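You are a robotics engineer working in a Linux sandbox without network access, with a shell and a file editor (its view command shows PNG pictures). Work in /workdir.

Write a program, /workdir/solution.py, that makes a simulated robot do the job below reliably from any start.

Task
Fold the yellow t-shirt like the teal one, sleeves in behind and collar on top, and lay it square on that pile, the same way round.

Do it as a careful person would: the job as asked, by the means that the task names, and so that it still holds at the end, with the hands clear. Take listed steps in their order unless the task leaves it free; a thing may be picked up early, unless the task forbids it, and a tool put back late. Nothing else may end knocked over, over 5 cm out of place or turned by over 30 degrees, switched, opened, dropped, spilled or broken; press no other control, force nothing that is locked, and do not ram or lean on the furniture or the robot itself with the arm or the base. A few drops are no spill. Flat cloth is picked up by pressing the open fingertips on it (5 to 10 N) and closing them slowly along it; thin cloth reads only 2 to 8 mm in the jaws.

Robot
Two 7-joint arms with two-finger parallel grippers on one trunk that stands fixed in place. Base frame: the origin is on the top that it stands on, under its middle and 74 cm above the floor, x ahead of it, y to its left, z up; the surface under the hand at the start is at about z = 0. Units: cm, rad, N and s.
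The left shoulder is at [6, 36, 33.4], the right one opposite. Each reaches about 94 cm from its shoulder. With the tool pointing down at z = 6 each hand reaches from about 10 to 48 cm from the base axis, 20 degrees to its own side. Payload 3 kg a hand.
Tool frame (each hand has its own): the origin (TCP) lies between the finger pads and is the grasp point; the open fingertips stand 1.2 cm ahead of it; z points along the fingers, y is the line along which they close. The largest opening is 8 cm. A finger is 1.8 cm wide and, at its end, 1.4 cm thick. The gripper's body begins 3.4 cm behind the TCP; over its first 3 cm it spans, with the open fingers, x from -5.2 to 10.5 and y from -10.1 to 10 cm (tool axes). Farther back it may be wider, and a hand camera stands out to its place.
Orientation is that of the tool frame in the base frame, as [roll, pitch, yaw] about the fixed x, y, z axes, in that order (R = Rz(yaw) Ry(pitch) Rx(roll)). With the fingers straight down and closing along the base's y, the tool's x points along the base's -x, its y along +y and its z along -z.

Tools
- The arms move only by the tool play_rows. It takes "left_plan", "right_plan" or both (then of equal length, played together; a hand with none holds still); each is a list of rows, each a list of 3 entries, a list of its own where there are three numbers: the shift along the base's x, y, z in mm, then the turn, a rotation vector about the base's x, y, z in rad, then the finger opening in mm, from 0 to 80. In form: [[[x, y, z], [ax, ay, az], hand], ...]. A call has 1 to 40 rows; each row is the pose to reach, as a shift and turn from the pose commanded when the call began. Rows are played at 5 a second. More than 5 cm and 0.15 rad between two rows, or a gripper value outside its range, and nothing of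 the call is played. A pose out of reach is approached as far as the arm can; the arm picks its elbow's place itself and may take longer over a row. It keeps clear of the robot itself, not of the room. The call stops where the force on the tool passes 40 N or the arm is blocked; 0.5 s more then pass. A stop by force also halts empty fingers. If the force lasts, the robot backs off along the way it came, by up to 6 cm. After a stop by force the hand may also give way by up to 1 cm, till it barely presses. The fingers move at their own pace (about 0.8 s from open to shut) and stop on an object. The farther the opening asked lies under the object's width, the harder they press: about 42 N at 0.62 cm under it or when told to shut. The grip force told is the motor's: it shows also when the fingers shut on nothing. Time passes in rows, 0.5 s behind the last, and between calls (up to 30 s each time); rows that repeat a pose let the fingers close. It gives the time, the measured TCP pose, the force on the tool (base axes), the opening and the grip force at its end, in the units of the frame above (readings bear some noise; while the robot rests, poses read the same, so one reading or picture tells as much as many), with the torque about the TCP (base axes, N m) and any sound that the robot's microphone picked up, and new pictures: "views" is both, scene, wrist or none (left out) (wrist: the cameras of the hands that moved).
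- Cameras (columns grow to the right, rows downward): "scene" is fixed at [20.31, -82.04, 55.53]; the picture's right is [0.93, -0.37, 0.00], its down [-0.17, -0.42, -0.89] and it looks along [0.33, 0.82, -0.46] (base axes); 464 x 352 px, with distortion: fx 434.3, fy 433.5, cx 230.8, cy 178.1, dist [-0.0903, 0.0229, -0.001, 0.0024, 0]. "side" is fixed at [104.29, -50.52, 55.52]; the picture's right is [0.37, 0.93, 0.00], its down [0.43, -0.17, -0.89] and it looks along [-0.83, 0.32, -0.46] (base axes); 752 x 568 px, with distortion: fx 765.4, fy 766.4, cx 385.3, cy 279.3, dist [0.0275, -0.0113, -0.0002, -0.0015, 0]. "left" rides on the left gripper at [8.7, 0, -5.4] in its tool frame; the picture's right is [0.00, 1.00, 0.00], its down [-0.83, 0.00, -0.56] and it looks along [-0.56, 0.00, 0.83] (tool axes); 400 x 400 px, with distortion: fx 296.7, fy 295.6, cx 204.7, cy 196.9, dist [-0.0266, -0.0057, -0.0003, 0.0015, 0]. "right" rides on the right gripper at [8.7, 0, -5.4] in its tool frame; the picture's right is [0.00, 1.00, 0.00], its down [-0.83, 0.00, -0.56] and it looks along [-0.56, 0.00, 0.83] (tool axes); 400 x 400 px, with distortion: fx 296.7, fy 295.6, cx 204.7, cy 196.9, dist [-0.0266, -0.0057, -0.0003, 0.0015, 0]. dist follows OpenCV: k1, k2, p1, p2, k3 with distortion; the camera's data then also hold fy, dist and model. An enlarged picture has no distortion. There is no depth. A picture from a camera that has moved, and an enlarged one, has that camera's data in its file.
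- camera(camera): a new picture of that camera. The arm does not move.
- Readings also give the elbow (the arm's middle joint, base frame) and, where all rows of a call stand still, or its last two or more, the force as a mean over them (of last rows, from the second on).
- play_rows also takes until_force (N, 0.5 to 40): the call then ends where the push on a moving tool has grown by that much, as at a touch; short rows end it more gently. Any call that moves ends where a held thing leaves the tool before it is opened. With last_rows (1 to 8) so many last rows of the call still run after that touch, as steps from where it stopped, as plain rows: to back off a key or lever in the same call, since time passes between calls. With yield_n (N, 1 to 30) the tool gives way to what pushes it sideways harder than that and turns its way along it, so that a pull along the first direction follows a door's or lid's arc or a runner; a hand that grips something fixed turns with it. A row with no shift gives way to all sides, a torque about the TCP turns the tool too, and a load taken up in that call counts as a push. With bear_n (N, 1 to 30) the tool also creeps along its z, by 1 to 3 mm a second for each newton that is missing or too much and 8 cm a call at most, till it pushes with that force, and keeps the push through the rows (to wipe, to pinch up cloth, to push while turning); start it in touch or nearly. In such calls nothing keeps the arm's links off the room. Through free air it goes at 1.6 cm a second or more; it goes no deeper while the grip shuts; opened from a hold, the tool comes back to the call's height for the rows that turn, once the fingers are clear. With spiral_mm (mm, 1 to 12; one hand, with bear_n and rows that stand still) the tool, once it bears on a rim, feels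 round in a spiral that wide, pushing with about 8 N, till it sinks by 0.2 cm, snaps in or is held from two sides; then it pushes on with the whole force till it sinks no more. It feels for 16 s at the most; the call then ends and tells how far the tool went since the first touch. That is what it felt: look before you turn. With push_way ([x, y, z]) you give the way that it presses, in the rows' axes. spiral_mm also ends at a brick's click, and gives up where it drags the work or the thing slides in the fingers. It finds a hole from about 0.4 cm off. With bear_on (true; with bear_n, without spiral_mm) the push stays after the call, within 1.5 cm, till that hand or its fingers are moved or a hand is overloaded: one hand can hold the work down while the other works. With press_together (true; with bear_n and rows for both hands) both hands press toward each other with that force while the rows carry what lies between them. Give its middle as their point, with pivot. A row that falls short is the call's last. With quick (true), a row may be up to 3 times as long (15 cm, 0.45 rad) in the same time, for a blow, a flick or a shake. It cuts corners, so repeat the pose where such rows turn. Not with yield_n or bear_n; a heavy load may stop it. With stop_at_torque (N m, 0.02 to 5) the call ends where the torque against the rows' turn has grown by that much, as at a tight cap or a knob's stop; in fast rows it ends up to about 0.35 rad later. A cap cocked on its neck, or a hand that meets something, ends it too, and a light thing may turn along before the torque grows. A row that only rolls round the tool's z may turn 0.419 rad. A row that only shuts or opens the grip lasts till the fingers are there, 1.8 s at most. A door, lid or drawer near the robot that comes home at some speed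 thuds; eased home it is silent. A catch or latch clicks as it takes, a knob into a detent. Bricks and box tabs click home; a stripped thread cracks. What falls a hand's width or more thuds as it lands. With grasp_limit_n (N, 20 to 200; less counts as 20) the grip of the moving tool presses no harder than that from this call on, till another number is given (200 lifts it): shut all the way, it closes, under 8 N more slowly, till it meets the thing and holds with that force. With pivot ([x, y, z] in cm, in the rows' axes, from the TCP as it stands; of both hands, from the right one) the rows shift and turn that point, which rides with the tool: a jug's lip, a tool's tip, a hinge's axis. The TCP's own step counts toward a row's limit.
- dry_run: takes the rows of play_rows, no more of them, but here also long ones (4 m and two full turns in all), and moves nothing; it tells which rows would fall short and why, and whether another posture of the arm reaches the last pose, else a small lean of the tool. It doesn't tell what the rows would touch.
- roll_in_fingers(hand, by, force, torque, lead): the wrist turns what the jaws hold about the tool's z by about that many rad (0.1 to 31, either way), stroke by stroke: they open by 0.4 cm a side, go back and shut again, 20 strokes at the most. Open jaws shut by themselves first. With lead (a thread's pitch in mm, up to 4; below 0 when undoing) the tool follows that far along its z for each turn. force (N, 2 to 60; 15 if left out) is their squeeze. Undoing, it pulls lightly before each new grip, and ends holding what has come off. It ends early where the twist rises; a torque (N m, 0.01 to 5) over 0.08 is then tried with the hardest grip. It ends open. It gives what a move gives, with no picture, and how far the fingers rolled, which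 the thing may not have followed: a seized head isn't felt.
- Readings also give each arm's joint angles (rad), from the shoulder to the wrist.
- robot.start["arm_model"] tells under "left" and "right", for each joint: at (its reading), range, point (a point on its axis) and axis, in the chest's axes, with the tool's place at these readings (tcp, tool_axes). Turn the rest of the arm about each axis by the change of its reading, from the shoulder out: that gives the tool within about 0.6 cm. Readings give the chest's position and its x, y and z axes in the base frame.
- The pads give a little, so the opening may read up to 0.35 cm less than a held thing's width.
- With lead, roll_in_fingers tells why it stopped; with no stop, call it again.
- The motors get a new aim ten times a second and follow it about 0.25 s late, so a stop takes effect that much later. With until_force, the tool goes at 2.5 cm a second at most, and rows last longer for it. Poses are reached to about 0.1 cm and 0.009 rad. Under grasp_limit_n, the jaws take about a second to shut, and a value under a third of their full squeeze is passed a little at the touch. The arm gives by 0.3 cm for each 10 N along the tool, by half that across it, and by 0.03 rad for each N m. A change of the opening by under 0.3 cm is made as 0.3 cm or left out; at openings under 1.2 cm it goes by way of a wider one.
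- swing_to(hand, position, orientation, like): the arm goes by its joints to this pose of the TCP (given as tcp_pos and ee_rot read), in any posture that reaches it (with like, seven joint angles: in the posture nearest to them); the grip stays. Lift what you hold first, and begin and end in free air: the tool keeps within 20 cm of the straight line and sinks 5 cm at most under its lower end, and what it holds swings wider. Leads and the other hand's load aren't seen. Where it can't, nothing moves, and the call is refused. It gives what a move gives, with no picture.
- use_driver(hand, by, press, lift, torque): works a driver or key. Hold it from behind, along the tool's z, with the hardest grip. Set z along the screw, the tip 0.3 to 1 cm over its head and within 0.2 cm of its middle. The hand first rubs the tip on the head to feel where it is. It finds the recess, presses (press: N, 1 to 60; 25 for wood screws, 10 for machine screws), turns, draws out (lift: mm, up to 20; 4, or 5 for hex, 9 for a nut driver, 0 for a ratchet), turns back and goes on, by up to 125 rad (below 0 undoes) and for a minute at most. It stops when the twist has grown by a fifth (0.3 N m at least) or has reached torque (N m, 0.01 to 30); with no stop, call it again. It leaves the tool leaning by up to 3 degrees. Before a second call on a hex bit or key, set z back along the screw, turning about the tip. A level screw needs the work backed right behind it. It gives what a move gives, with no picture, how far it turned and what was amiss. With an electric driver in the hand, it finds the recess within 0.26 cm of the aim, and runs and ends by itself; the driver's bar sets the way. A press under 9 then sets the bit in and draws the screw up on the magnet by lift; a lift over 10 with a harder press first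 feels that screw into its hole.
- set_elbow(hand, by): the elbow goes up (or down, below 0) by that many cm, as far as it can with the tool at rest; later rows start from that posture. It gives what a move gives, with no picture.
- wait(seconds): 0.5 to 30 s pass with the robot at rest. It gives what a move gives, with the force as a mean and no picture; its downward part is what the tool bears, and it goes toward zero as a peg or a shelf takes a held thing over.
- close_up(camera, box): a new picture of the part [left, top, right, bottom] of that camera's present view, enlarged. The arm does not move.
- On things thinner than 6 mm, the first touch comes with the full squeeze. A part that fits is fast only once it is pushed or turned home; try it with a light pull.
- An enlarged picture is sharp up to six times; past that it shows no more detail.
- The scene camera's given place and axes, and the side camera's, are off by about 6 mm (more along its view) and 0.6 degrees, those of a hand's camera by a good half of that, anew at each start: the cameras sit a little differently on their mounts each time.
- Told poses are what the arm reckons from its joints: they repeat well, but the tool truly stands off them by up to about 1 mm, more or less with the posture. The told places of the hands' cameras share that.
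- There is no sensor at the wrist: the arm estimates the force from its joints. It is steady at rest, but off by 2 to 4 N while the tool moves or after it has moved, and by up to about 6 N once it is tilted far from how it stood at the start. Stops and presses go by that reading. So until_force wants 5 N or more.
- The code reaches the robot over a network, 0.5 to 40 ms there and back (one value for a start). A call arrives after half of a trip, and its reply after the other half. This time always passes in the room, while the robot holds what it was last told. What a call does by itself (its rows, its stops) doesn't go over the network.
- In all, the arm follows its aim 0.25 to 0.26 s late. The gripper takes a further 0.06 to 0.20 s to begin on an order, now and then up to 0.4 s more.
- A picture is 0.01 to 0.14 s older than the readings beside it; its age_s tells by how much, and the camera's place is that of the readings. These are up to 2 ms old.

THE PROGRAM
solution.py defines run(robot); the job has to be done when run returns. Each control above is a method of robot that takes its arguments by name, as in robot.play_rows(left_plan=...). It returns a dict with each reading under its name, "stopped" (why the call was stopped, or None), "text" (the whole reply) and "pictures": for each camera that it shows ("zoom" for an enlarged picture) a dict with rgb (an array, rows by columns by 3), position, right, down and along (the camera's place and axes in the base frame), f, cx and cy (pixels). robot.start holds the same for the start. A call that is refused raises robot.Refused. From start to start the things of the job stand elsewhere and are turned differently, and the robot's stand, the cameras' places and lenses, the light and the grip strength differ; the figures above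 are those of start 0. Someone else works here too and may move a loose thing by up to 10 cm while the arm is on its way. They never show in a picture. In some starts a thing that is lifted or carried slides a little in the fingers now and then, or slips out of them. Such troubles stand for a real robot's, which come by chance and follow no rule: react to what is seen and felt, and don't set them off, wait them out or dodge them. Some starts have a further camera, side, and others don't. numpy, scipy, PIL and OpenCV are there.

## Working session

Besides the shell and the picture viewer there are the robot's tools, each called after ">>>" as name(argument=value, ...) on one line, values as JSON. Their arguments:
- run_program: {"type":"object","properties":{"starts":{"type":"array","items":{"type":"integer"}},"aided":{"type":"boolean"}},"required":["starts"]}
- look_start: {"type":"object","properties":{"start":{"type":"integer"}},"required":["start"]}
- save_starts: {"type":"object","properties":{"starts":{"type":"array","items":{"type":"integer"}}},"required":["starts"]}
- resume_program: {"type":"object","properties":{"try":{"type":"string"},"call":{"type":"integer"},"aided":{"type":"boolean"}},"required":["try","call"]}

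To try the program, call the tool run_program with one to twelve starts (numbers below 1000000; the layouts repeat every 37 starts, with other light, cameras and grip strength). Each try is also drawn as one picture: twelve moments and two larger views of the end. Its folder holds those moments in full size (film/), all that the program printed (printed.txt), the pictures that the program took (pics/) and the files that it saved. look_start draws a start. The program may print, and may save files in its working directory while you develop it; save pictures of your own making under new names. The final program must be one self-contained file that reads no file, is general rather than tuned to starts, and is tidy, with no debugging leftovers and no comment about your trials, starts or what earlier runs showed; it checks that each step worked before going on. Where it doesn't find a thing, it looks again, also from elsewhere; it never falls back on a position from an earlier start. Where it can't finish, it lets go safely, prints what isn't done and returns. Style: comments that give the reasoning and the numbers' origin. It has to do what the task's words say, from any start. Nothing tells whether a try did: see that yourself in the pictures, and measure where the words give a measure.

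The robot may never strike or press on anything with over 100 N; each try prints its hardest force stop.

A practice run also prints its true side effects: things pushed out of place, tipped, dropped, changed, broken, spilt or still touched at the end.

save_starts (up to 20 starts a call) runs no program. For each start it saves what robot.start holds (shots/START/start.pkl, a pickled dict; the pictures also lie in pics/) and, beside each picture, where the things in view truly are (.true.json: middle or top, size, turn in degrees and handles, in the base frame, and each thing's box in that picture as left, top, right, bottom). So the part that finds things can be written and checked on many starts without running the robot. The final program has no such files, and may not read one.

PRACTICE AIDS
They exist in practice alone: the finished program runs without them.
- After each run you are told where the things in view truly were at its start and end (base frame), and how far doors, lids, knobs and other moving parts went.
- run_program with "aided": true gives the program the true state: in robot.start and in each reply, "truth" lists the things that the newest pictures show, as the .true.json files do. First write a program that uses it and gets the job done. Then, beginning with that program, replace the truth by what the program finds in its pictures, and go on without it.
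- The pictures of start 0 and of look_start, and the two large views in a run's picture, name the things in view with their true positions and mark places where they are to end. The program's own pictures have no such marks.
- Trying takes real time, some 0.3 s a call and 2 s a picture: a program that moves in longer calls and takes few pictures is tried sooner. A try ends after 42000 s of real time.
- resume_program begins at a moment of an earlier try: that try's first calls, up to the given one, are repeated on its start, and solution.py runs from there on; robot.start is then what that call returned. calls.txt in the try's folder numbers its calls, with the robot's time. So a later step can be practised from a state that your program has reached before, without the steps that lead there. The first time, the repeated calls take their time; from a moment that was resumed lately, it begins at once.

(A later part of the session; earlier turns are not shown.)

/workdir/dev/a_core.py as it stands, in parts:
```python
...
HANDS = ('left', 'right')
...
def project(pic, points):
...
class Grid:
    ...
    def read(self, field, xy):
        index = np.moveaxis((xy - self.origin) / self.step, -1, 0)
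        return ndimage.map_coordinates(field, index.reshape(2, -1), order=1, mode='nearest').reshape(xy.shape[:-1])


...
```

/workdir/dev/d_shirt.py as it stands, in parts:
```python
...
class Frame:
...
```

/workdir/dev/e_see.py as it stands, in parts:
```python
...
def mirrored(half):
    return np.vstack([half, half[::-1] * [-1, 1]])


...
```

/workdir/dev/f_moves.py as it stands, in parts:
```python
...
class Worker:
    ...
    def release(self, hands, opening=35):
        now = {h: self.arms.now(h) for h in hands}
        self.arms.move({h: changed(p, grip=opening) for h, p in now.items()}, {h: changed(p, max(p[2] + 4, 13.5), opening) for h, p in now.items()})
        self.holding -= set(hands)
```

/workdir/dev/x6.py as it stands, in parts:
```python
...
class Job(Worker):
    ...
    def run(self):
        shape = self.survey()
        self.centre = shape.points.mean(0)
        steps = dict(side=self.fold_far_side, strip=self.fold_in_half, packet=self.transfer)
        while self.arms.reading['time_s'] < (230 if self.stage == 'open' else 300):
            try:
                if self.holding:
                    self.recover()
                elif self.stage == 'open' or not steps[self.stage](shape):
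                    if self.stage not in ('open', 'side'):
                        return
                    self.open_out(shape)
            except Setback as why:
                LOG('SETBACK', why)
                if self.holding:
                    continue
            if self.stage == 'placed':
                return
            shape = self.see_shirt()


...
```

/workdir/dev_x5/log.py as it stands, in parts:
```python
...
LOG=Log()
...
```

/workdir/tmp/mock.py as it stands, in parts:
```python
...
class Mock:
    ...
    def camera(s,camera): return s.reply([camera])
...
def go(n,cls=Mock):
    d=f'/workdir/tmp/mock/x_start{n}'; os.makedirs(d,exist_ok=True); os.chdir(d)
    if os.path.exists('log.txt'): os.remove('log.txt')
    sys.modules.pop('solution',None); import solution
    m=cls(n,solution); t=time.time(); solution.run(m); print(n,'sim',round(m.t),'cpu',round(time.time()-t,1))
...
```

```bash
cd /workdir && cat dev/f_moves.py tmp/mock.py build.sh tmp/lg.py tmp/watch.py
```

```text
class Setback(Exception):
    pass


class NoWay(Setback):
    pass


def changed(p, z=None, grip=None):
    p = np.array(p, float)
    if z is not None:
        p[2] = z
    if grip is not None:
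        p[6] = grip
    return p


def swing(start, goal, base, t):
    """A pose between two, round the arm's own base."""
    p = start + t * (goal - start)
    a, b = start[:2] - base, goal[:2] - base
    p[:2] = base + (length(a) + t * (length(b) - length(a))) * unit(bearing(a) + t * wrap(bearing(b) - bearing(a)))
    p[6] = goal[6]
    return p


def carried(hand, a0, b0, a, b):
    """Tracks from the grips a0, b0 up and over to the lay a, b; the hands keep their distance and never cross."""
    t = np.array([0, 0.33, 0.67])[:, None]
    d0, d1 = (SIDE[hand] * (p - q)[:2] for p, q in ((a0, b0), (a[0], b[0])))
    turn0, turn1 = (np.pi / 2 + wrap(bearing(d) - np.pi / 2) for d in (d0, d1))
    half = SIDE[hand] * (length(d0) + t * (length(d1) - length(d0))) / 2 * unit(turn0 + t[:, 0] * (turn1 - turn0))
    middle = ((a0 + b0) * (1 - t) + (a[0] + b[0]) * t)[:, :2] / 2
    z = [23, 0.9 * a[0, 2], a[0, 2]]
    return np.vstack([a0, np.c_[middle + half, z], a]), np.vstack([b0, np.c_[middle - half, z], b])


PARK = {h: pose((32, 48 * SIDE[h]), 42, -SIDE[h] * 0.8, grip=80) for h in HANDS}


class Worker:
    def __init__(self, robot):
        self.arms = Arms(robot)
        self.holding = set()
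        self.room = None
        self.touched = False

    def routes(self, goal):
        now = {h: self.arms.now(h) for h in goal}
        free = [h for h in goal if h not in self.holding]
        up = {h: changed(p, max(p[2], 14)) if h in free else p for h, p in now.items()}

        def leg(a, b):
            return [{h: swing(a[h], b[h], BASE[h], t) for h in a} for t in (0.34, 0.67, 1)]

        first = [up] if any(now[h][2] < 13 for h in free) else []
        yield first + leg(up, goal)
        for radius, out, z in ((40, 0.15, 28), (36, 0.45, 38), (55, 0, 45)):
            via = {h: swing(up[h], goal[h], BASE[h], 0.5) for h in goal}
            for h in free:
                via[h][:2] = BASE[h] + radius * unit(bearing(via[h][:2] - BASE[h]) + SIDE[h] * out)
                via[h][2], via[h][4:6] = z, 0
            yield first + leg(up, via) + leg(via, goal)
        if len(free) == 2:
            for h in free:
                via = dict(up, **{h: goal[h]})
                yield first + leg(up, via) + leg(via, goal)

    def clear(self, stops):
        paths = self.arms.paths(stops)
        spheres = [links(h, np.array(paths.get(h, [self.arms.now(h)])))[0] for h in HANDS]
        gap = gaps(*spheres, first=11).min()
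        if gap < 0.3: LOG('   hands meet', round(gap, 1))
        return gap > 0.3

    def route(self, goal, then=()):
        for way in self.routes(goal):
            if self.clear([*way, *then]):
                short = self.arms.falls_short([*way, *then])
                if short is None:
                    return way
                if short > len(way) + 1:
                    break
        return None

    def move(self, *stops, **options):
        if not self.arms.move(*stops, **options):
            raise Setback(self.arms.reading['stopped'] or 'an arm fell short')

    def go(self, goals, **options):
        for goal in goals:
            way = self.route(goal)
            if way:
                return self.move(*way, **options)
        raise NoWay('no way to look from')

    def views(self, hand, target, height, other):
        radial = bearing(target - BASE[hand]) - SIDE[hand] * 0.785
        offsets = np.vstack([[0, 0], *(r * unit(np.arange(6) * np.pi / 3) for r in (11, 22))])
        eyes = np.array([(*(target + o), height) for o in offsets for _ in range(5)])
        poses = np.array([camera_pose(eye, [*target, 0], yaw=radial + 0.9 * (k % 5 - 2)) for k, eye in enumerate(eyes)])
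        spheres, cost = self.room.arm_cost(hand, poses)
        theirs = links(OTHER[hand], other)[0]
        seen = np.c_[target + np.vstack([[0, 0], 13 * unit(np.arange(6) * np.pi / 3)]), np.zeros(7)]
        sight = np.linspace(eyes[:, None], seen, 8).transpose(1, 0, 2, 3).reshape(len(eyes), -1, 1, 3)
        cost += worry(gaps(spheres, theirs) - 2) + 0.5 * worry((length(sight - theirs) - RADII).min((1, 2)) / 2)
        now = self.arms.now(hand)
        cost += 0.012 * length(eyes[:, :2] - target) + 0.003 * length(poses[:, :3] - now[:3]) + 0.05 * abs(poses[:, 3] - now[3])
        return poses[np.argsort(cost)[:6]]

    def watch(self, hand, target, height=46, tag=''):
        self.go([{hand: p} for p in self.views(hand, target, height, self.arms.now(OTHER[hand]))], views='wrist')
        self.truth = LOG.truth(self.arms.reading, 'WATCH ' + tag)
        return [self.arms.reading['pictures'][hand]]

    def look(self, target, tag=''):
        goals = [{h: camera_pose(np.array([target[0] * 0.5 + ahead, target[1] * 0.6 + apart * SIDE[h], 56]), [*target, 0]) for h in HANDS}
                 for ahead, apart in ((15, 27), (22, 30), (18, 36))]
        self.go(goals, views='wrist')
        self.truth = LOG.truth(self.arms.reading, 'LOOK ' + tag)
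        return [self.arms.reading['pictures'][h] for h in HANDS]

    def take(self, shape, options, hands, opening=30, z=1.7, tag='', **planning):
        """options: (cost, tracks, info). The tracks' first row is where `hands` pinch. Gives the other rows as stops."""
        rated = [(cost + extra, poses, info) for cost, tracks, info in options for extra, poses in [self.room.plan(tracks, **planning)]]
        return self.take_planned(shape, rated, hands, opening, z, tag)

    def take_planned(self, shape, rated, hands, opening, z, tag=''):
        for cost, poses, info in sorted(rated, key=lambda r: r[0])[:14]:
            stops = [{h: p[k] for h, p in poses.items()} for k in range(len(poses['left']))]
            above = {h: changed(p, 12, opening) if h in hands else p for h, p in stops[0].items()}
            way = self.route(above, stops)
            LOG(tag, 'cost', round(cost, 2), 'ok' if way else 'NO')
            if way:
                break
        else:
            raise NoWay('no arm path for the next step')
        if not hands:
            self.move(*way)
            return stops[1:], info
        self.move(*way, views='wrist')
        for h in hands:
            if not shape.still_at(self.arms.reading['pictures'][h], stops[0][h][:2]):
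                raise Setback('the shirt was moved')
        z += PINCH_DZ
        low = {h: changed(stops[0][h], z, opening) for h in hands}
        self.touched = True
        self.move({h: changed(p, z + 3) for h, p in low.items()}, dict(low, speed=6))
        self.arms.play({h: [p] * 2 + [changed(p, grip=0)] * 2 for h, p in low.items()}, bear_n=7, push_way=[0, 0, -1])
        self.holding |= set(hands)
        if min(self.arms.width(h) for h in hands) < 0.1:
            raise Setback('a pinch caught nothing')
        return stops[1:], info

    def release(self, hands, opening=35):
        now = {h: self.arms.now(h) for h in hands}
        self.arms.move({h: changed(p, grip=opening) for h, p in now.items()}, {h: changed(p, max(p[2] + 4, 13.5), opening) for h, p in now.items()})
        self.holding -= set(hands)
import sys,os,pickle,time,numpy as np,cv2
from scipy.spatial.transform import Rotation as R
sys.path.insert(0,'/workdir')
L=pickle.load(open('/workdir/tmp/layouts.pkl','rb')); L[25].update(ways=L[26]['ways'],edges=L[26]['edges'])
class Refused(Exception): pass
class Mock:
    Refused=Refused
    def __init__(s,n,sol):
        s.sol=sol; d=pickle.load(open(f'/workdir/shots/{n%37}/start.pkl','rb')); s.l=L[n%37]; s.t=0; s.cam=d['pictures']['left']
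        s.e=s.l['edges'].copy()
        if n%37==21: s.e[2]=5
        elif s.l['pile'][1]<0: s.e[1]=120-s.e[3]
        else: s.e[2]=120-s.e[0]
        s.p={h:np.array(d[h+'_tcp_pos']) for h in('left','right')}; s.r={h:R.from_euler('xyz',d[h+'_ee_rot']) for h in s.p}; s.w={h:8.0 for h in s.p}
        s.y=dict(s.l['heap']); s.poly=np.array(s.y['corners'])[:,:2]; s.start=dict(d,truth=s.truth()); s.pinches=0
    def truth(s): return [s.y,dict(name='folded teal t-shirt',centre=[*s.l['pile'],3.1],yaw=np.degrees(s.l['collar'])-90)]
    def pic(s,h,box=None):
        M=s.r[h].as_matrix(); c=dict(position=s.p[h]+M@[8.7,0,-5.4],right=M@[0,1,0],down=M@[-.829,0,-.56],along=M@[-.56,0,.829],f=296.7,cx=200,cy=200)
        if box is not None:
            k=400/(box[2]-box[0]); c.update(f=c['f']*k,cx=(200-box[0])*k,cy=(200-box[1])*k)
        v,u=np.indices((400,400)); d=c['along']+((u-c['cx'])/c['f'])[...,None]*c['right']+((v-c['cy'])/c['f'])[...,None]*c['down']
        P=(c['position']+d*(-c['position'][2]/np.minimum(d[...,2:],-1e-3)))[...,:2]
        im=np.zeros((400,400,3),np.uint8); im[:]=(120,100,80); im[(P@s.l['ways'].T<s.e).all(-1)]=(90,120,95)
        def fill(poly,z,col):
            u,v=s.sol.project(c,np.c_[poly,np.full(len(poly),z)]); cv2.fillPoly(im,[np.int32(np.c_[u,v])],col)
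        a=s.l['collar']; ax=np.array([[np.cos(a),np.sin(a)],[-np.sin(a),np.cos(a)]])
        fill(s.l['pile']+s.sol.mirrored(s.sol.PILE_OUTLINE)[:,::-1]@ax,4,(40,120,125)); fill(s.poly,0.3,(190,160,50))
        if getattr(s,'red',None) is not None: fill(s.red,0.3,(200,40,30))
        return dict(c,rgb=im)
    def reply(s,cams=()):
        o=dict(time_s=s.t,stopped=None,text='',pictures={h:s.pic(h) for h in cams},truth=s.truth())
        for h in s.p: o.update({h+'_tcp_pos':s.p[h].round(2).tolist(),h+'_ee_rot':s.r[h].as_euler('xyz').tolist(),h+'_width':s.w[h],h+'_force':[0,0,0],h+'_elbow':[0,0,0]})
        return o
    def dry_run(s,**k): return dict(text='every row is in reach')
    def camera(s,camera): return s.reply([camera])
    def close_up(s,camera,box): return dict(s.reply(),pictures=dict(zoom=s.pic(camera,box)))
    def wait(s,seconds): s.t+=seconds; return s.reply()
    def play_rows(s,views=None,**k):
        hs=[h for h in s.p if h+'_plan' in k]; opened=[]
        for h in hs:
            rows=k[h+'_plan']; assert 1<=len(rows)<=40
            last=(np.zeros(3),R.identity())
            for a,b,g in rows:
                a=np.array(a)/10; b=R.from_rotvec(b); assert 0<=g<=80
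                assert np.linalg.norm(a-last[0])<=5*(3 if k.get('quick') else 1) and (b*last[1].inv()).magnitude()<=0.15*(3 if k.get('quick') else 1),('row',a-last[0],(b*last[1].inv()).magnitude())
                last=(a,b)
            if s.w[h]<1 and g>10: opened.append(s.p[h].copy())
            s.p[h]=s.p[h]+a; s.r[h]=b*s.r[h]; s.w[h]=max(g/10,0.4)
            if 'bear_n' in k: s.p[h][2]=1.5
        s.t+=len(rows)*0.2+0.5+(2.5 if 'bear_n' in k else 0)
        if opened: s.released(opened)
        return s.reply(hs if views in('wrist','both') else ())
    def released(s,pts): pass
def go(n,cls=Mock):
    d=f'/workdir/tmp/mock/x_start{n}'; os.makedirs(d,exist_ok=True); os.chdir(d)
    if os.path.exists('log.txt'): os.remove('log.txt')
    sys.modules.pop('solution',None); import solution
    m=cls(n,solution); t=time.time(); solution.run(m); print(n,'sim',round(m.t),'cpu',round(time.time()-t,1))
class Flat(Mock):
    """puts a plausible outline on the table after each release"""
    def reply(s,cams=()):
        fr=sys._getframe(1); names={}
        while fr: names.setdefault(fr.f_code.co_name,fr.f_locals); fr=fr.f_back
        S=s.sol; full=S.mirrored(S.HALF_OUTLINE)
        if cams and ('watch' in names or 'look' in names):
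            tag=(names.get('watch') or names['look'])['tag']
            if tag=='cone': s.poly=names['open_out']['frame']([(-5,0),(5,2),(4,30),(-4,30)])
            if tag=='corners':
                f=names['open_out']['frame']; s.n=getattr(s,'n',0)+1
                s.poly=f([(-16,-27),(16,-27),(16,0),(-16,0)]) if s.two else f([(0,-22),(20,0),(-20,0)]) if s.n==1 else f([(-14,-27),(10,-27),(18,-16),(16,0),(-14,0)])
            if tag=='top':
                f=names['side_lays']['lay']; F=S.Frame(f([0,-37]),f.angle+np.pi); s.poly=F(full); s.y=dict(s.y,neck=[*F([0,-2]),0]); s.red=F([(-2,-12),(2,-12),(2,-16),(-2,-16)]) if s.up else None
            if tag=='side':
                F=names['side_lays']['F']; s.poly=F(np.r_[S.HALF_OUTLINE*[-1,1],[(9.45,-43),(9.45,-2),(5.3,0)]]); s.red=F([(-2,-12),(2,-12),(2,-16),(-2,-16)]) if names['side_lays']['more']==1 else None
                s.y=dict(s.y,own_corners=[[*F(p),0] for p in((-15.8,-42.5),(3,-43),(-5,-11),(-23,-11))],neck=[*F([0,-2]),0])
            if tag=='strip': s.poly=names['far_fold']['G']([(-9.4,0),(9.4,0),(9.4,-43),(-9.4,-43)])
            if tag=='packet': s.poly=names['half_fold']['G']([(-9.4,-22),(9.4,-22),(9.4,-44),(-9.4,-44)])
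        return super().reply(cams)
if __name__=='__main__':
    for n in sys.argv[1:]:
        Flat.two=int(n)%2==0; Flat.up=int(n)%3>0; go(int(n),Flat)
#!/bin/sh
cd /workdir; cat dev/a_core.py dev/log.py dev/b_arms.py dev/c_plan.py dev/d_shirt.py dev/e_see.py dev/f_moves.py dev/$1.py > solution.py
import sys,re
for f in sys.argv[1:]:
    print('==',f)
    for l in open(f+'/log.txt'):
        l=l.rstrip()
        l=re.sub(r' real=\d+','',l); l=re.sub(r', -?0\.0, -?0\.0\]',']',l); l=re.sub(r' F\[[^\]]*\]','',l); l=l.replace(', ',',').replace("{'views': 'wrist'}",'').replace("{'views': 'both'}",'').replace("{'bear_n': 7,'push_way': [0,0,-1]}",'BEAR'); l=re.sub(r'<[^>]*>','',l); l=l.replace('np.float64','')
        print(l[:230])
import sys,glob,os,re,ast,numpy as np,cv2
sys.path.insert(0,'/workdir/dev'); sys.path.insert(0,'/workdir/tmp')
from a_core import *
import util
def entries(d,pat):
    out=[];last=None
    for l in open(d+'/log.txt'):
        m=re.match(r'(.*) PICS (\d+)',l)
        if m and re.search(pat,m.group(1)): last=[m.group(1),m.group(2),None]; out.append(last)
        elif m: last=None
        m=re.match(r'(.*) TRUTH (\[\[.*\]\]) neck (\[.*?\])',l)
        if m and last: last[2]=ast.literal_eval(m.group(2))+[ast.literal_eval(m.group(3))]
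    return out
def view(a,c,half,n,z=0.5):
    res=2*half/n; g=(np.arange(n)*res-half)
    P=np.array(c)+(-g)[:,None,None]*unit(0.)+g[None,:,None]*unit(-np.pi/2)
    u,v=project(a,np.dstack([P,np.full((n,n),z)])); im=cv2.remap(a['rgb'],u,v,cv2.INTER_CUBIC)
    ok=im.sum(-1)>0
    return np.ascontiguousarray(np.clip(im*(170/np.percentile(im[ok],85)),0,255).astype(np.uint8))
if __name__=='__main__':
    pat,cols,n=sys.argv[1],int(sys.argv[2]),int(sys.argv[3]); half=34
    ims=[]
    for d in sys.argv[4:]:
        for tag,num,tr in entries(d,pat):
            fs=[f for k in (num,'%03d'%(int(num)-1)) for f in glob.glob(f'{d}/pics/{k}_*.png') if 'left' in f or 'right' in f][:1]
            for f in fs:
                a=util.loadpic(f)
                g=Grid((35,-5),55,0.5); m=largest(g.sample(a,is_yellow(a['rgb']),0.5)>0.5); p=g.xy[m]; c=(p.max(0)+p.min(0))/2 if len(p) else np.array((35,0))
                im=view(a,c,half,n); cv2.putText(im,d.split('_start')[1]+' '+num+' '+tag.split()[-1],(4,14),0,0.5,(255,255,255))
                for name,q in zip(('H2','H1','S1','S2','N'),tr or []):
                    u,v=int((half-(q[1]-c[1]))*n/2/half),int((half-(q[0]-c[0]))*n/2/half)
                    col=(255,0,255) if q[2]<4 and q[2]>-1 else (0,255,255)
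                    cv2.circle(im,(u,v),2,col,-1); cv2.putText(im,name,(u+3,v-3),0,0.35,col)
                ims.append(im)
    ims+=[np.zeros_like(ims[0])]*(-len(ims)%cols)
    cv2.imwrite('/workdir/tmp/a.png',np.vstack([np.hstack(ims[i:i+cols]) for i in range(0,len(ims),cols)])[:,:,::-1])
```

```bash
cd /workdir && python - <<'E'
s=open('tmp/mock.py').read()
i=s.index('class Flat(Mock)')
s=s[:i]+'''def stack():
    fr=sys._getframe(1); names={}
    while fr: names.setdefault(fr.f_code.co_name,fr.f_locals); fr=fr.f_back
    return names
class Flat(Mock):
    """puts a plausible outline on the table after each release"""
    n=0
    def reply(s,cams=()):
        names=stack()
        if cams and 'watch' in names and names['watch']['tag']=='cone':
            s.poly=names['hang_out']['frame']([(-5,0),(5,2),(4,30),(-4,30)])
        return super().reply(cams)
    def released(s,pts):
        names=stack(); S=s.sol; H=S.HALF_OUTLINE; s.red=None
        red=[(-2,-12),(2,-12),(2,-16),(-2,-16)]
        if 'spread' in names:
            f=names['spread']['frame']; s.n+=1
            if s.two and s.n==1: s.poly=f([(-16,-27),(16,-27),(16,-14),(23,1),(-23,1),(-16,-14)])
            else:
                F=S.Frame(f([0,-37]),f.angle+np.pi); s.poly=F(S.mirrored(H)); s.red=F(red) if s.up else None
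        elif 'lay_on_side' in names:
            F=names['lay_on_side']['berth']; s.poly=F(np.r_[H*[-1,1],[(9.45,-43),(9.45,-2.2)],H[4::-1]])
        elif 'fold_far_side' in names:
            half=np.r_[H[:5],[(9.45,-2.2),(9.45,-43)]]; s.poly=names['fold_far_side']['frame'](S.mirrored(half))
        elif 'fold_in_half' in names:
            f=names['fold_in_half']['frame']; s.poly=S.Frame(f([0,-33]),f.angle+np.pi)(S.mirrored(S.PILE_OUTLINE))
if __name__=='__main__':
    for n in sys.argv[1:]:
        Flat.two=int(n)%2==0; Flat.up=int(n)%3>0; go(int(n),Flat)
'''
s=s.replace("def camera(s,camera): return s.reply([camera])","def camera(s,camera): return s.reply([camera]) if camera in s.p else dict(s.reply(),pictures={camera:None})")
open('tmp/mock.py','w').write(s)
s=open('dev/x6.py').read()
s=s.replace("""            except Setback as why:
                LOG('SETBACK', why)
                if self.holding:
                    continue
""","""            except Setback as why:
                LOG('SETBACK', why)
                setbacks += 1
                if setbacks > 6:
                    return self.release(HANDS)
                if self.holding:
                    continue
""").replace("""        steps = dict(side""","""        setbacks = 0
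        steps = dict(side""")
open('dev/x6.py','w').write(s)
E
./build.sh x6; (python tmp/mock.py 0 31 4 2 21 5 &  python tmp/mock.py 7 9 11 12 14 13; wait); for n in 0 31 4 7 9 11 12 14 2 21 5 13; do echo == $n; grep -v '^m[0-9]\|TRUTH\|PICS\|still' tmp/mock/x_start$n/log.txt | cut -c1-170 | tail -n 8; done
```

```text
0 sim 83 cpu 38.2
31 sim 113 cpu 39.6
4 sim 83 cpu 33.2
2 sim 134 cpu 45.5
21 sim 127 cpu 45.0
5 sim 104 cpu 32.1
7 sim 102 cpu 34.8
9 sim 90 cpu 55.5
11 sim 107 cpu 31.8
12 sim 83 cpu 43.9
14 sim 125 cpu 40.6
13 sim 103 cpu 41.5
== 0
area 1004 red 0
corners [(np.float64(0.14), [27.7, 6.5]), (np.float64(0.2), [55.2, -9.4]), (np.float64(0.43), [7.8, -14.1]), (np.float64(0.45), [47.3, -37.0])]
DEEP cost 1.23 ok
SETBACK the shirt was moved
area 1004 red 0
corners [(np.float64(0.15), [27.7, 6.5]), (np.float64(0.18), [55.3, -9.4]), (np.float64(0.42), [7.8, -14.1]), (np.float64(0.46), [47.3, -36.9])]
DEEP cost 1.23 ok
SETBACK the shirt was moved
== 31
near edge [9.4, 9.4, 9.4, 9.4, 9.4, 9.4, 9.4, 9.4, 9.4, 9.4, 9.4, 9.4, 9.4, 9.4, 9.4, 9.4] slope 0.002 hem [ 14.8 -41.1] cuff [ 23.2 -11.3] bottom [-42.4, -42.5, -42.4, -
FAR cost 0.22 ok
SETBACK the shirt was moved
area 1134 red 0
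top 0.08 [17.7  7.6] -220 [(False, False), (True, np.True_)]
near edge [9.5, 9.5, 9.5, 9.5, 9.5, 9.5, 9.5, 9.6, 9.4, 9.6, 9.5, 9.6, 9.6, 9.5, 9.5, 9.4] slope -0.002 hem [ 14.5 -41.3] cuff [ 23.  -11.5] bottom [-42.5, -42.6, -42.6, 
FAR cost 0.21 ok
SETBACK the shirt was moved
== 4
area 1004 red 0
corners [(np.float64(0.14), [27.7, 6.5]), (np.float64(0.19), [55.2, -9.4]), (np.float64(0.42), [7.8, -14.1]), (np.float64(0.5), [47.3, -37.0])]
DEEP cost 1.23 ok
SETBACK the shirt was moved
area 1004 red 0
corners [(np.float64(0.16), [27.8, 6.5]), (np.float64(0.19), [55.2, -9.4]), (np.float64(0.42), [7.8, -14.1]), (np.float64(0.46), [47.3, -36.9])]
DEEP cost 1.23 ok
SETBACK the shirt was moved
== 7
near edge [9.4, 9.5, 9.5, 9.5, 9.4, 9.5, 9.5, 9.5, 9.5, 9.3, 9.5, 9.5, 9.5, 9.5, 9.5, 9.5] slope 0.006 hem [ 14.8 -41.7] cuff [ 23.1 -11.9] bottom [-43.0, -43.1, -43.1, -
FAR cost 0.09 ok
SETBACK the shirt was moved
area 1133 red 0
top 0.08 [19.7 11.6] -220 [(False, False), (True, np.True_)]
near edge [9.4, 9.3, 9.3, 9.3, 9.3, 9.5, 9.3, 9.3, 9.3, 9.3, 9.3, 9.3, 9.3, 9.3, 9.3, 9.3] slope 0.002 hem [ 15.2 -41.3] cuff [ 23.1 -11.4] bottom [-42.6, -42.7, -42.7, -
FAR cost 0.1 ok
SETBACK the shirt was moved
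== 9
SETBACK the shirt was moved
area 1476 red 0
top 0.08 [46.3  7. ] 61 [(True, np.True_), (True, np.True_)]
corners [(np.float64(0.22), [39.0, -38.0]), (np.float64(0.24), [11.0, -21.8]), (np.float64(0.73), [19.0, 10.2]), (np.float64(0.77), [62.7, -15.2])]
  side 1 rough 0 folded False [[9.5, -3.5], [15.0, -41.5]] seen [ 14.4 -41.6]
  side -1 rough 0 folded False [[9.4, -3.3], [15.0, -41.2]] seen [ 15.5 -41.1]
SIDE cost 1.49 ok
SETBACK the shirt was moved
== 11
near edge [9.4, 9.2, 9.2, 9.2, 9.3, 9.4, 9.3, 9.3, 9.3, 9.3, 9.3, 9.3, 9.3, 9.3, 9.3, 9.3] slope 0.002 hem [ 14.9 -41.2] cuff [ 23.2 -11.4] bottom [-42.6, -42.7, -42.6, -
FAR cost 0.08 ok
SETBACK the shirt was moved
area 1135 red 0
top 0.08 [19.7 11.6] -220 [(False, False), (True, np.True_)]
near edge [9.5, 9.5, 9.5, 9.5, 9.5, 9.5, 9.5, 9.5, 9.5, 9.5, 9.5, 9.5, 9.5, 9.5, 9.5, 9.5] slope 0.001 hem [ 14.7 -41.3] cuff [ 23.1 -11.4] bottom [-42.6, -42.7, -42.6, -
FAR cost 0.08 ok
SETBACK the shirt was moved
== 12
area 999 red 0
corners [(np.float64(0.22), [33.6, 4.4]), (np.float64(0.23), [57.9, -16.1]), (np.float64(0.45), [45.5, -41.8]), (np.float64(0.47), [10.4, -12.4])]
DEEP cost 1.63 ok
SETBACK the shirt was moved
area 1000 red 0
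corners [(np.float64(0.21), [58.0, -15.9]), (np.float64(0.23), [33.6, 4.5]), (np.float64(0.43), [10.4, -12.3]), (np.float64(0.47), [45.4, -41.7])]
DEEP cost 1.42 ok
SETBACK the shirt was moved
== 14
near edge [9.2, 9.2, 9.2, 9.2, 9.2, 9.2, 9.1, 9.2, 9.2, 9.1, 9.1, 9.3, 9.1, 9.2, 9.2, 9.2] slope 0.01 hem [ 15.5 -41.3] cuff [ 23.5 -11.3] bottom [-42.8, -42.7, -42.6, -4
FAR cost 0.03 ok
SETBACK the shirt was moved
area 1135 red 0
top 0.09 [21.9 11.6] -220 [(False, False), (True, np.True_)]
near edge [9.2, 9.3, 9.3, 9.3, 9.3, 9.3, 9.3, 9.3, 9.3, 9.3, 9.3, 9.3, 9.3, 9.2, 9.3, 9.2] slope 0.007 hem [ 15.4 -41.1] cuff [ 23.3 -11.2] bottom [-42.6, -42.6, -42.5, -
FAR cost 0.03 ok
SETBACK the shirt was moved
== 2
near edge [9.6, 9.6, 9.6, 9.6, 9.6, 9.6, 9.6, 9.6, 9.6, 9.6, 9.6, 9.6, 9.6, 9.6, 9.6, 9.6] slope -0.001 hem [ 14.7 -41.2] cuff [ 23.  -11.4] bottom [-42.5, -42.6, -42.6, 
FAR cost 1.04 ok
SETBACK the shirt was moved
area 1133 red 0
top 0.08 [10.4 18.1] -230 [(True, np.True_), (False, False)]
near edge [9.3, 9.3, 9.3, 9.2, 9.2, 9.2, 9.2, 9.3, 9.2, 9.4, 9.2, 9.2, 9.2, 9.2, 9.2, 9.2] slope 0.007 hem [ 15.3 -41.1] cuff [ 23.2 -11.2] bottom [-42.5, -42.6, -42.5, -
FAR cost 1.03 ok
SETBACK the shirt was moved
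== 21
near edge [9.6, 9.6, 9.6, 9.6, 9.6, 9.6, 9.6, 9.6, 9.5, 9.6, 9.6, 9.6, 9.6, 9.6, 9.6, 9.6] slope -0.002 hem [ 15.  -41.2] cuff [ 23.  -11.4] bottom [-42.5, -42.6, -42.5, 
FAR cost 0.02 ok
SETBACK the shirt was moved
area 1137 red 0
top 0.08 [ 50.2 -29.5] -40 [(False, False), (True, np.True_)]
near edge [9.5, 9.5, 9.6, 9.6, 9.6, 9.5, 9.5, 9.6, 9.6, 9.6, 9.5, 9.6, 9.6, 9.6, 9.6, 9.5] slope -0.003 hem [ 15.  -41.2] cuff [ 23.1 -11.4] bottom [-42.5, -42.6, -42.5, 
FAR cost 0.02 ok
SETBACK the shirt was moved
== 5
near edge [9.5, 9.5, 9.5, 9.5, 9.5, 9.5, 9.5, 9.5, 9.5, 9.5, 9.5, 9.5, 9.5, 9.5, 9.5, 9.5] slope -0.002 hem [ 14.9 -41.2] cuff [ 23.2 -11.5] bottom [-42.8, -42.8, -42.6, 
FAR cost 0.78 ok
SETBACK the shirt was moved
area 1133 red 0
top 0.06 [7.7 4.4] -141 [(False, False), (True, np.True_)]
near edge [9.3, 9.3, 9.3, 9.3, 9.3, 9.3, 9.3, 9.3, 9.3, 9.3, 9.3, 9.3, 9.4, 9.3, 9.3, 9.3] slope 0.009 hem [ 14.9 -41.1] cuff [ 23.4 -11.5] bottom [-42.6, -42.7, -42.6, -
FAR cost 0.74 ok
SETBACK the shirt was moved
== 13
SIDE cost 4.7 ok
SETBACK the shirt was moved
area 1476 red 288
top 0.11 [44.9 -0.1] -40 [(True, np.True_), (True, np.True_)]
corners [(np.float64(0.24), [22.5, 39.6]), (np.float64(0.26), [1.7, 14.8]), (np.float64(0.71), [20.0, -12.5]), (np.float64(0.8), [52.5, 26.2])]
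  side 1 rough 0 folded False [[9.5, -3.5], [15.0, -41.5]] seen [ 14.9 -41.5]
SIDE cost 4.71 ok
SETBACK the shirt was moved
```

```bash
cd /workdir && python - <<'E'
s=open('tmp/mock.py').read()
s=s.replace("""            u,v=s.sol.project(c,np.c_[poly,np.full(len(poly),z)]); cv2.fillPoly(im,[np.int32(np.c_[u,v])],col)
""","""            Q=(c['position']+d*((z-c['position'][2])/np.minimum(d[...,2:],-1e-3)))[...,:2]
            m=np.zeros((1600,1600),np.uint8); cv2.fillPoly(m,[np.int32(np.round((np.array(poly)+80)*10))],1)
            q=((Q+80)*10).astype(np.float32); im[cv2.remap(m,q[...,0],q[...,1],cv2.INTER_NEAREST)>0]=col
""")
open('tmp/mock.py','w').write(s)
E
(python tmp/mock.py 0 31 4 2 21 5 &  python tmp/mock.py 7 9 11 12 14 13; wait); for n in 0 31 4 7 9 11 12 14 2 21 5 13; do echo == $n; grep  'cost\|SETBACK\|FAILED\|Error\|transfer' tmp/mock/x_start$n/log.txt | cut -c1-100 | tr '\n' ';'; echo; done; cat tmp/mock/x_start0/log.txt | grep -v TRUTH | cut -c1-150 | tail -n 70
```

```text
7 sim 116 cpu 32.2
9 sim 142 cpu 37.5
11 sim 122 cpu 28.2
12 sim 160 cpu 46.9
14 sim 139 cpu 38.1
13 sim 124 cpu 29.9
0 sim 164 cpu 45.4
31 sim 121 cpu 28.7
4 sim 149 cpu 40.3
2 sim 163 cpu 34.3
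21 sim 139 cpu 39.0
5 sim 120 cpu 27.3
== 0
CONE cost 0.01 ok;WIDE cost 0.61 ok;DEEP cost 1.25 ok;SIDE cost 1.43 ok;SIDE cost 0.52 ok;FAR cost 0.0 ok;HALF cost 0.28 ok;TRANSFER cost 0.59 ok;transfer ('right', np.float64(1.3), 0.3, 1.6) variant (40, 1.3, 6);
== 31
CONE cost 0.03 ok;WIDE cost 0.59 ok;SIDE cost 1.35 ok;FAR cost 0.21 ok;HALF cost 0.07 ok;TRANSFER cost 0.86 ok;transfer ('right', np.float64(1.6), 0.3, 1.6) variant (60, 2.2, 6);
== 4
CONE cost 0.04 ok;WIDE cost 0.68 ok;DEEP cost 1.14 ok;SIDE cost 0.79 ok;FAR cost 0.05 ok;HALF cost 0.08 ok;TRANSFER cost 0.78 ok;transfer ('right', np.float64(1.7), 0.55, 1.6) variant (50, 1.5, 12);
== 7
CONE cost 0.04 ok;WIDE cost 0.79 ok;SIDE cost 0.95 ok;FAR cost 0.09 ok;HALF cost 0.08 ok;TRANSFER cost 0.53 ok;transfer ('right', np.float64(1.6), 0.3, 1.6) variant (40, 1.3, 6);
== 9
CONE cost 0.01 ok;WIDE cost 0.69 ok;SIDE cost 1.49 ok;SIDE cost 0.54 ok;FAR cost 0.0 ok;HALF cost 0.28 ok;TRANSFER cost 0.32 ok;transfer ('right', np.float64(1.3), 0, 1.6) variant (60, 2.2, 6);
== 11
CONE cost 0.02 ok;WIDE cost 0.63 ok;SIDE cost 0.92 ok;FAR cost 0.08 ok;HALF cost 0.09 ok;TRANSFER cost 0.77 ok;transfer ('right', np.float64(1.5), 0.55, 1.6) variant (50, 1.5, 12);
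== 12
CONE cost 0.01 ok;WIDE cost 0.52 ok;DEEP cost 1.42 ok;SIDE cost 2.99 ok;SIDE cost 0.87 ok;FAR cost 0.01 ok;HALF cost 0.89 ok;TRANSFER cost 0.44 ok;transfer ('right', np.float64(1.3), 0, 1.6) variant (40, 1.3, 6);
== 14
CONE cost 0.01 ok;WIDE cost 0.66 ok;DEEP cost 1.15 ok;SIDE cost 0.79 ok;FAR cost 0.03 ok;HALF cost 0.07 ok;TRANSFER cost 0.48 ok;transfer ('right', np.float64(1.5), 0.3, 1.6) variant (60, 2.2, 6);
== 2
CONE cost 0.44 ok;WIDE cost 4.35 ok;DEEP cost 2.22 ok;SIDE cost 5.26 ok;FAR cost 0.91 ok;HALF cost 1.62 ok;TRANSFER cost 0.15 ok;transfer ('right', np.float64(-2.9), 0, -1.6) variant (50, 1.5, 12);
== 21
CONE cost 0.2 ok;WIDE cost 0.25 ok;SIDE cost 1.33 ok;SIDE cost 0.47 ok;FAR cost 0.02 ok;HALF cost 0.28 ok;TRANSFER cost 0.08 ok;transfer ('left', np.float64(0.8), 0, 1.6) variant (40, 1.3, 6);
== 5
CONE cost 0.04 ok;WIDE cost 0.88 ok;SIDE cost 3.12 ok;FAR cost 0.65 ok;HALF cost 1.52 ok;TRANSFER cost 0.46 ok;transfer ('left', np.float64(1.7), -0.3, -1.6) variant (60, 2.2, 6);
== 13
CONE cost 0.11 ok;WIDE cost 3.31 ok;SIDE cost 5.2 ok;FAR cost 0.93 ok;HALF cost 0.8 ok;TRANSFER cost 0.04 ok;transfer ('right', np.float64(0.7), 0, -1.6) variant (50, 1.5, 12);
SIDE cost 1.43 ok
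m22 t=68.1 real=37 rows=12 l:[46.4, -4.5, 12.0, -2.8, 0.0, 0.0] F[0, 0, 0] w3.0 e66 r:[10.7, -16.3, 12.0, 0.3, -0.5, -0.2] F[0, 0, 0] w3.0 e76  
   still [0. 0.]
   still [0. 0.]
m23 t=69.6 real=37 rows=5 l:[46.4, -4.5, 1.7, -2.8, 0.0, 0.0] F[0, 0, 0] w3.0 e62 r:[10.7, -16.3, 1.7, 0.3, -0.5, -0.2] F[0, 0, 0] w3.0 e67  
m24 t=73.4 real=37 rows=4 l:[46.4, -4.5, 1.5, -2.8, 0.0, 0.0] F[0, 0, 0] w0.4 e62 r:[10.7, -16.3, 1.5, 0.3, -0.5, -0.2] F[0, 0, 0] w0.4 e67 {'bear_n':
berth [ 36. -16.] 150 -1 was up False ends up, flap on top (True, True)
m25 t=78.7 real=37 rows=24 l:[38.1, 23.8, 36.0, -0.7, -0.0, 0.0] F[0, 0, 0] w0.4 e75 r:[68.1, 0.1, 36.0, 2.5, 0.0, -0.0] F[0, 0, 0] w0.4 e66  
HANG PICS 
m26 t=84.2 real=38 rows=25 l:[15.6, -15.1, 2.7, -0.4, -0.0, 0.0] F[0, 0, 0] w0.4 e59 r:[51.2, -29.3, 2.7, 2.8, 0.0, -0.0] F[0, 0, 0] w0.4 e72  
m27 t=85.5 real=38 rows=4 l:[15.6, -15.1, 13.5, -0.4, -0.0, 0.0] F[0, 0, 0] w3.5 e66 r:[51.2, -29.3, 13.5, 2.8, 0.0, -0.0] F[0, 0, 0] w3.5 e75  
m28 t=88.4 real=38 rows=12 l:[33.9, 11.2, 50.0, -1.5, -0.0, 0.1] F[0, 0, 0] w8.0 e77 r:[34.1, -27.3, 48.8, 1.4, -0.0, -0.2] F[0, 0, 0] w8.0 e76  
LOOK open PICS 
area 1131 red 0
top 0.09 [17.6 -5.4] -210 [(True, np.True_), (False, False)]
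corners [(np.float64(0.17), [62.6, -12.7]), (np.float64(0.2), [49.8, -34.8]), (np.float64(0.7), [13.5, -13.7]), (np.float64(0.76), [39.7, 11.0])]
  side 1 rough 0 folded False [[9.4, -3.4], [15.0, -41.3]] seen [ 15.  -41.3]
  side -1 rough 0.9 folded True [[8.2, -3.0], [8.2, -41.4]] seen [  7.8 -41.4]
SIDE cost 0.52 ok
m29 t=91.3 real=42 rows=12 l:[25.3, 1.1, 12.0, -0.4, -0.0, 0.0] F[0, 0, 0] w3.0 e72 r:[60.8, -13.1, 12.0, 2.8, 0.0, -0.0] F[0, 0, 0] w3.0 e70  
   still [0. 0.]
   still [0. 0.]
m30 t=92.8 real=42 rows=5 l:[25.3, 1.1, 1.7, -0.4, -0.0, 0.0] F[0, 0, 0] w3.0 e65 r:[60.8, -13.1, 1.7, 2.8, 0.0, -0.0] F[0, 0, 0] w3.0 e66  
m31 t=96.6 real=42 rows=4 l:[25.3, 1.1, 1.5, -0.4, -0.0, 0.0] F[0, 0, 0] w0.4 e65 r:[60.8, -13.1, 1.5, 2.8, 0.0, -0.0] F[0, 0, 0] w0.4 e66 {'bear_n': 
berth [ 36. -16.] 150 -1 was up True ends up, flap on top (False, True)
m32 t=99.7 real=42 rows=13 l:[38.1, 23.8, 36.0, -0.7, -0.0, 0.0] F[0, 0, 0] w0.4 e75 r:[68.2, 0.1, 36.0, 2.5, 0.0, -0.0] F[0, 0, 0] w0.4 e66  
HANG PICS 
m33 t=105.2 real=42 rows=25 l:[15.6, -15.1, 2.7, -0.4, -0.0, 0.0] F[0, 0, 0] w0.4 e59 r:[51.2, -29.3, 2.7, 2.8, 0.0, -0.0] F[0, 0, 0] w0.4 e72  
m34 t=106.5 real=42 rows=4 l:[15.6, -15.1, 13.5, -0.4, -0.0, 0.0] F[0, 0, 0] w3.5 e66 r:[51.2, -29.3, 13.5, 2.8, 0.0, -0.0] F[0, 0, 0] w3.5 e75  
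m35 t=109.4 real=42 rows=12 l:[33.9, 11.2, 50.0, -1.5, -0.0, 0.1] F[0, 0, 0] w8.0 e77 r:[34.1, -27.3, 48.8, 1.4, -0.0, -0.2] F[0, 0, 0] w8.0 e76  
LOOK side PICS 
area 1131 red 0
top 0.09 [17.6 -5.4] -210 [(True, np.True_), (False, False)]
near edge [9.4, 9.4, 9.4, 9.4, 9.3, 9.4, 9.4, 9.4, 9.3, 9.3, 9.3, 9.3, 9.3, 9.4, 9.4, 9.4] slope -0.003 hem [ 15.  -41.2] cuff [ 23.3 -11.5] bottom [-
FAR cost 0.0 ok
m36 t=112.3 real=43 rows=12 l:[39.2, 9.1, 12.0, -0.8, -0.0, 0.0] F[0, 0, 0] w2.8 e72 r:[60.7, -12.9, 12.0, 2.3, 0.0, -0.0] F[0, 0, 0] w2.8 e70  
   still [0. 0.]
   still [0. 0.]
m37 t=113.8 real=43 rows=5 l:[39.2, 9.1, 1.7, -0.8, -0.0, 0.0] F[0, 0, 0] w2.8 e67 r:[60.7, -12.9, 1.7, 2.3, 0.0, -0.0] F[0, 0, 0] w2.8 e66  
m38 t=117.6 real=43 rows=4 l:[39.2, 9.1, 1.5, -0.8, -0.0, 0.0] F[0, 0, 0] w0.4 e67 r:[60.7, -12.9, 1.5, 2.3, 0.0, -0.0] F[0, 0, 0] w0.4 e66 {'bear_n':
m39 t=121.5 real=43 rows=17 l:[25.1, -15.4, 3.0, -0.2, -0.0, 0.0] F[0, 0, 0] w0.4 e59 r:[54.9, -23.0, 3.0, 2.9, 0.0, -0.0] F[0, 0, 0] w0.4 e71  
m40 t=122.8 real=43 rows=4 l:[25.1, -15.4, 13.5, -0.2, -0.0, 0.0] F[0, 0, 0] w3.5 e65 r:[54.9, -23.0, 13.5, 2.9, 0.0, -0.0] F[0, 0, 0] w3.5 e73  
m41 t=125.7 real=43 rows=12 l:[33.6, 9.1, 50.1, -1.5, -0.0, 0.1] F[0, 0, 0] w8.0 e77 r:[33.9, -29.4, 48.7, 1.4, -0.0, -0.2] F[0, 0, 0] w8.0 e75  
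LOOK strip PICS 
area 790 red 0
strip 0.1 widths [18.8, 18.8, 18.8, 18.9, 18.7, 18.8, 18.9, 18.9, 18.9, 18.9, 18.8, 18.8, 18.9, 18.8, 18.8, 18.8] middle -0.1 bottom [-42.5, -42.5, -4
HALF cost 0.28 ok
m42 t=128.6 real=44 rows=12 l:[23.8, -0.1, 12.0, -2.1, -0.1, -0.2] F[0, 0, 0] w3.6 e72 r:[16.7, -13.2, 12.0, 0.6, -0.3, -0.2] F[0, 0, 0] w3.6 e76  
   still [0. 0.]
   still [0. 0.]
m43 t=130.1 real=44 rows=5 l:[23.8, -0.1, 2.1, -2.1, -0.1, -0.2] F[0, 0, 0] w3.6 e65 r:[16.7, -13.2, 2.1, 0.6, -0.3, -0.2] F[0, 0, 0] w3.6 e68  
m44 t=133.9 real=44 rows=4 l:[23.8, -0.1, 1.5, -2.1, -0.1, -0.2] F[0, 0, 0] w0.4 ERR0.6 e64 r:[16.7, -13.2, 1.5, 0.6, -0.3, -0.2] F[0, 0, 0] w0.4 ERR0
m45 t=138.2 real=44 rows=19 l:[57.6, -19.4, 3.6, -2.1, -0.1, -0.2] F[0, 0, 0] w0.4 e53 r:[50.0, -32.6, 3.6, 0.5, -0.0, -0.0] F[0, 0, 0] w0.4 e74  
m46 t=139.5 real=44 rows=4 l:[57.6, -19.4, 13.5, -2.1, -0.1, -0.2] F[0, 0, 0] w3.6 e57 r:[50.0, -32.6, 13.5, 0.5, -0.0, -0.0] F[0, 0, 0] w3.6 e75  
m47 t=142.4 real=44 rows=12 l:[40.2, 5.5, 50.5, -1.3, -0.0, 0.0] F[0, 0, 0] w8.0 e76 r:[41.2, -33.7, 48.6, 1.1, -0.1, -0.2] F[0, 0, 0] w8.0 e75  
LOOK packet PICS 
area 377 red 0
packet [np.float64(0.01), np.float64(0.08), np.float64(0.99), np.float64(1.0)] [18.3 22.2] widths [17.0, 17.6, 17.8, 17.9, 18.0, 18.3]
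TRANSFER cost 0.59 ok
m48 t=145.1 real=45 rows=11 l:[32.0, 48.0, 42.0, -0.8, -0.0, 0.0] F[0, 0, 0] w8.0 e67 r:[37.6, -17.2, 12.0, 1.1, 0.1, 0.3] F[0, 0, 0] w4.0 e74  
   still [0. 0.]
m49 t=146.6 real=45 rows=5 r:[37.6, -17.2, 2.6, 1.1, 0.1, 0.3] F[0, 0, 0] w4.0 e70  
m50 t=150.4 real=45 rows=4 r:[37.6, -17.2, 1.5, 1.1, 0.1, 0.3] F[0, 0, 0] w0.4 ERR1.1 e69 {'bear_n': 7, 'push_way': [0, 0, -1]} 
transfer ('right', np.float64(1.3), 0.3, 1.6) variant (40, 1.3, 6)
m51 t=152.9 real=45 rows=10 l:[32.0, 48.0, 42.0, -0.8, -0.0, 0.0] F[0, 0, 0] w8.0 e67 r:[46.3, -22.2, 29.0, 1.1, 0.1, 0.3] F[0, 0, 0] w0.4 e75  
m52 t=155.8 real=45 rows=12 l:[32.0, 48.0, 42.0, -0.8, -0.0, 0.0] F[0, 0, 0] w8.0 e67 r:[40.2, -36.1, 29.5, 2.3, -0.2, 0.2] F[0, 0, 0] w0.4 e74  
m53 t=159.9 real=45 rows=18 l:[32.0, 48.0, 42.0, -0.8, -0.0, 0.0] F[0, 0, 0] w8.0 e67 r:[20.4, -54.8, 7.0, 2.3, -0.2, 0.2] F[0, 0, 0] w0.4 e78  
m54 t=161.0 real=45 rows=3 r:[20.4, -54.8, 13.5, 2.3, -0.2, 0.2] F[0, 0, 0] w4.0 e74  
m55 t=163.9 real=45 rows=12 r:[29.0, -43.8, 32.6, 1.2, -0.2, -0.6] F[0, 0, 0] w8.0 e72  
WATCH END PICS 
```

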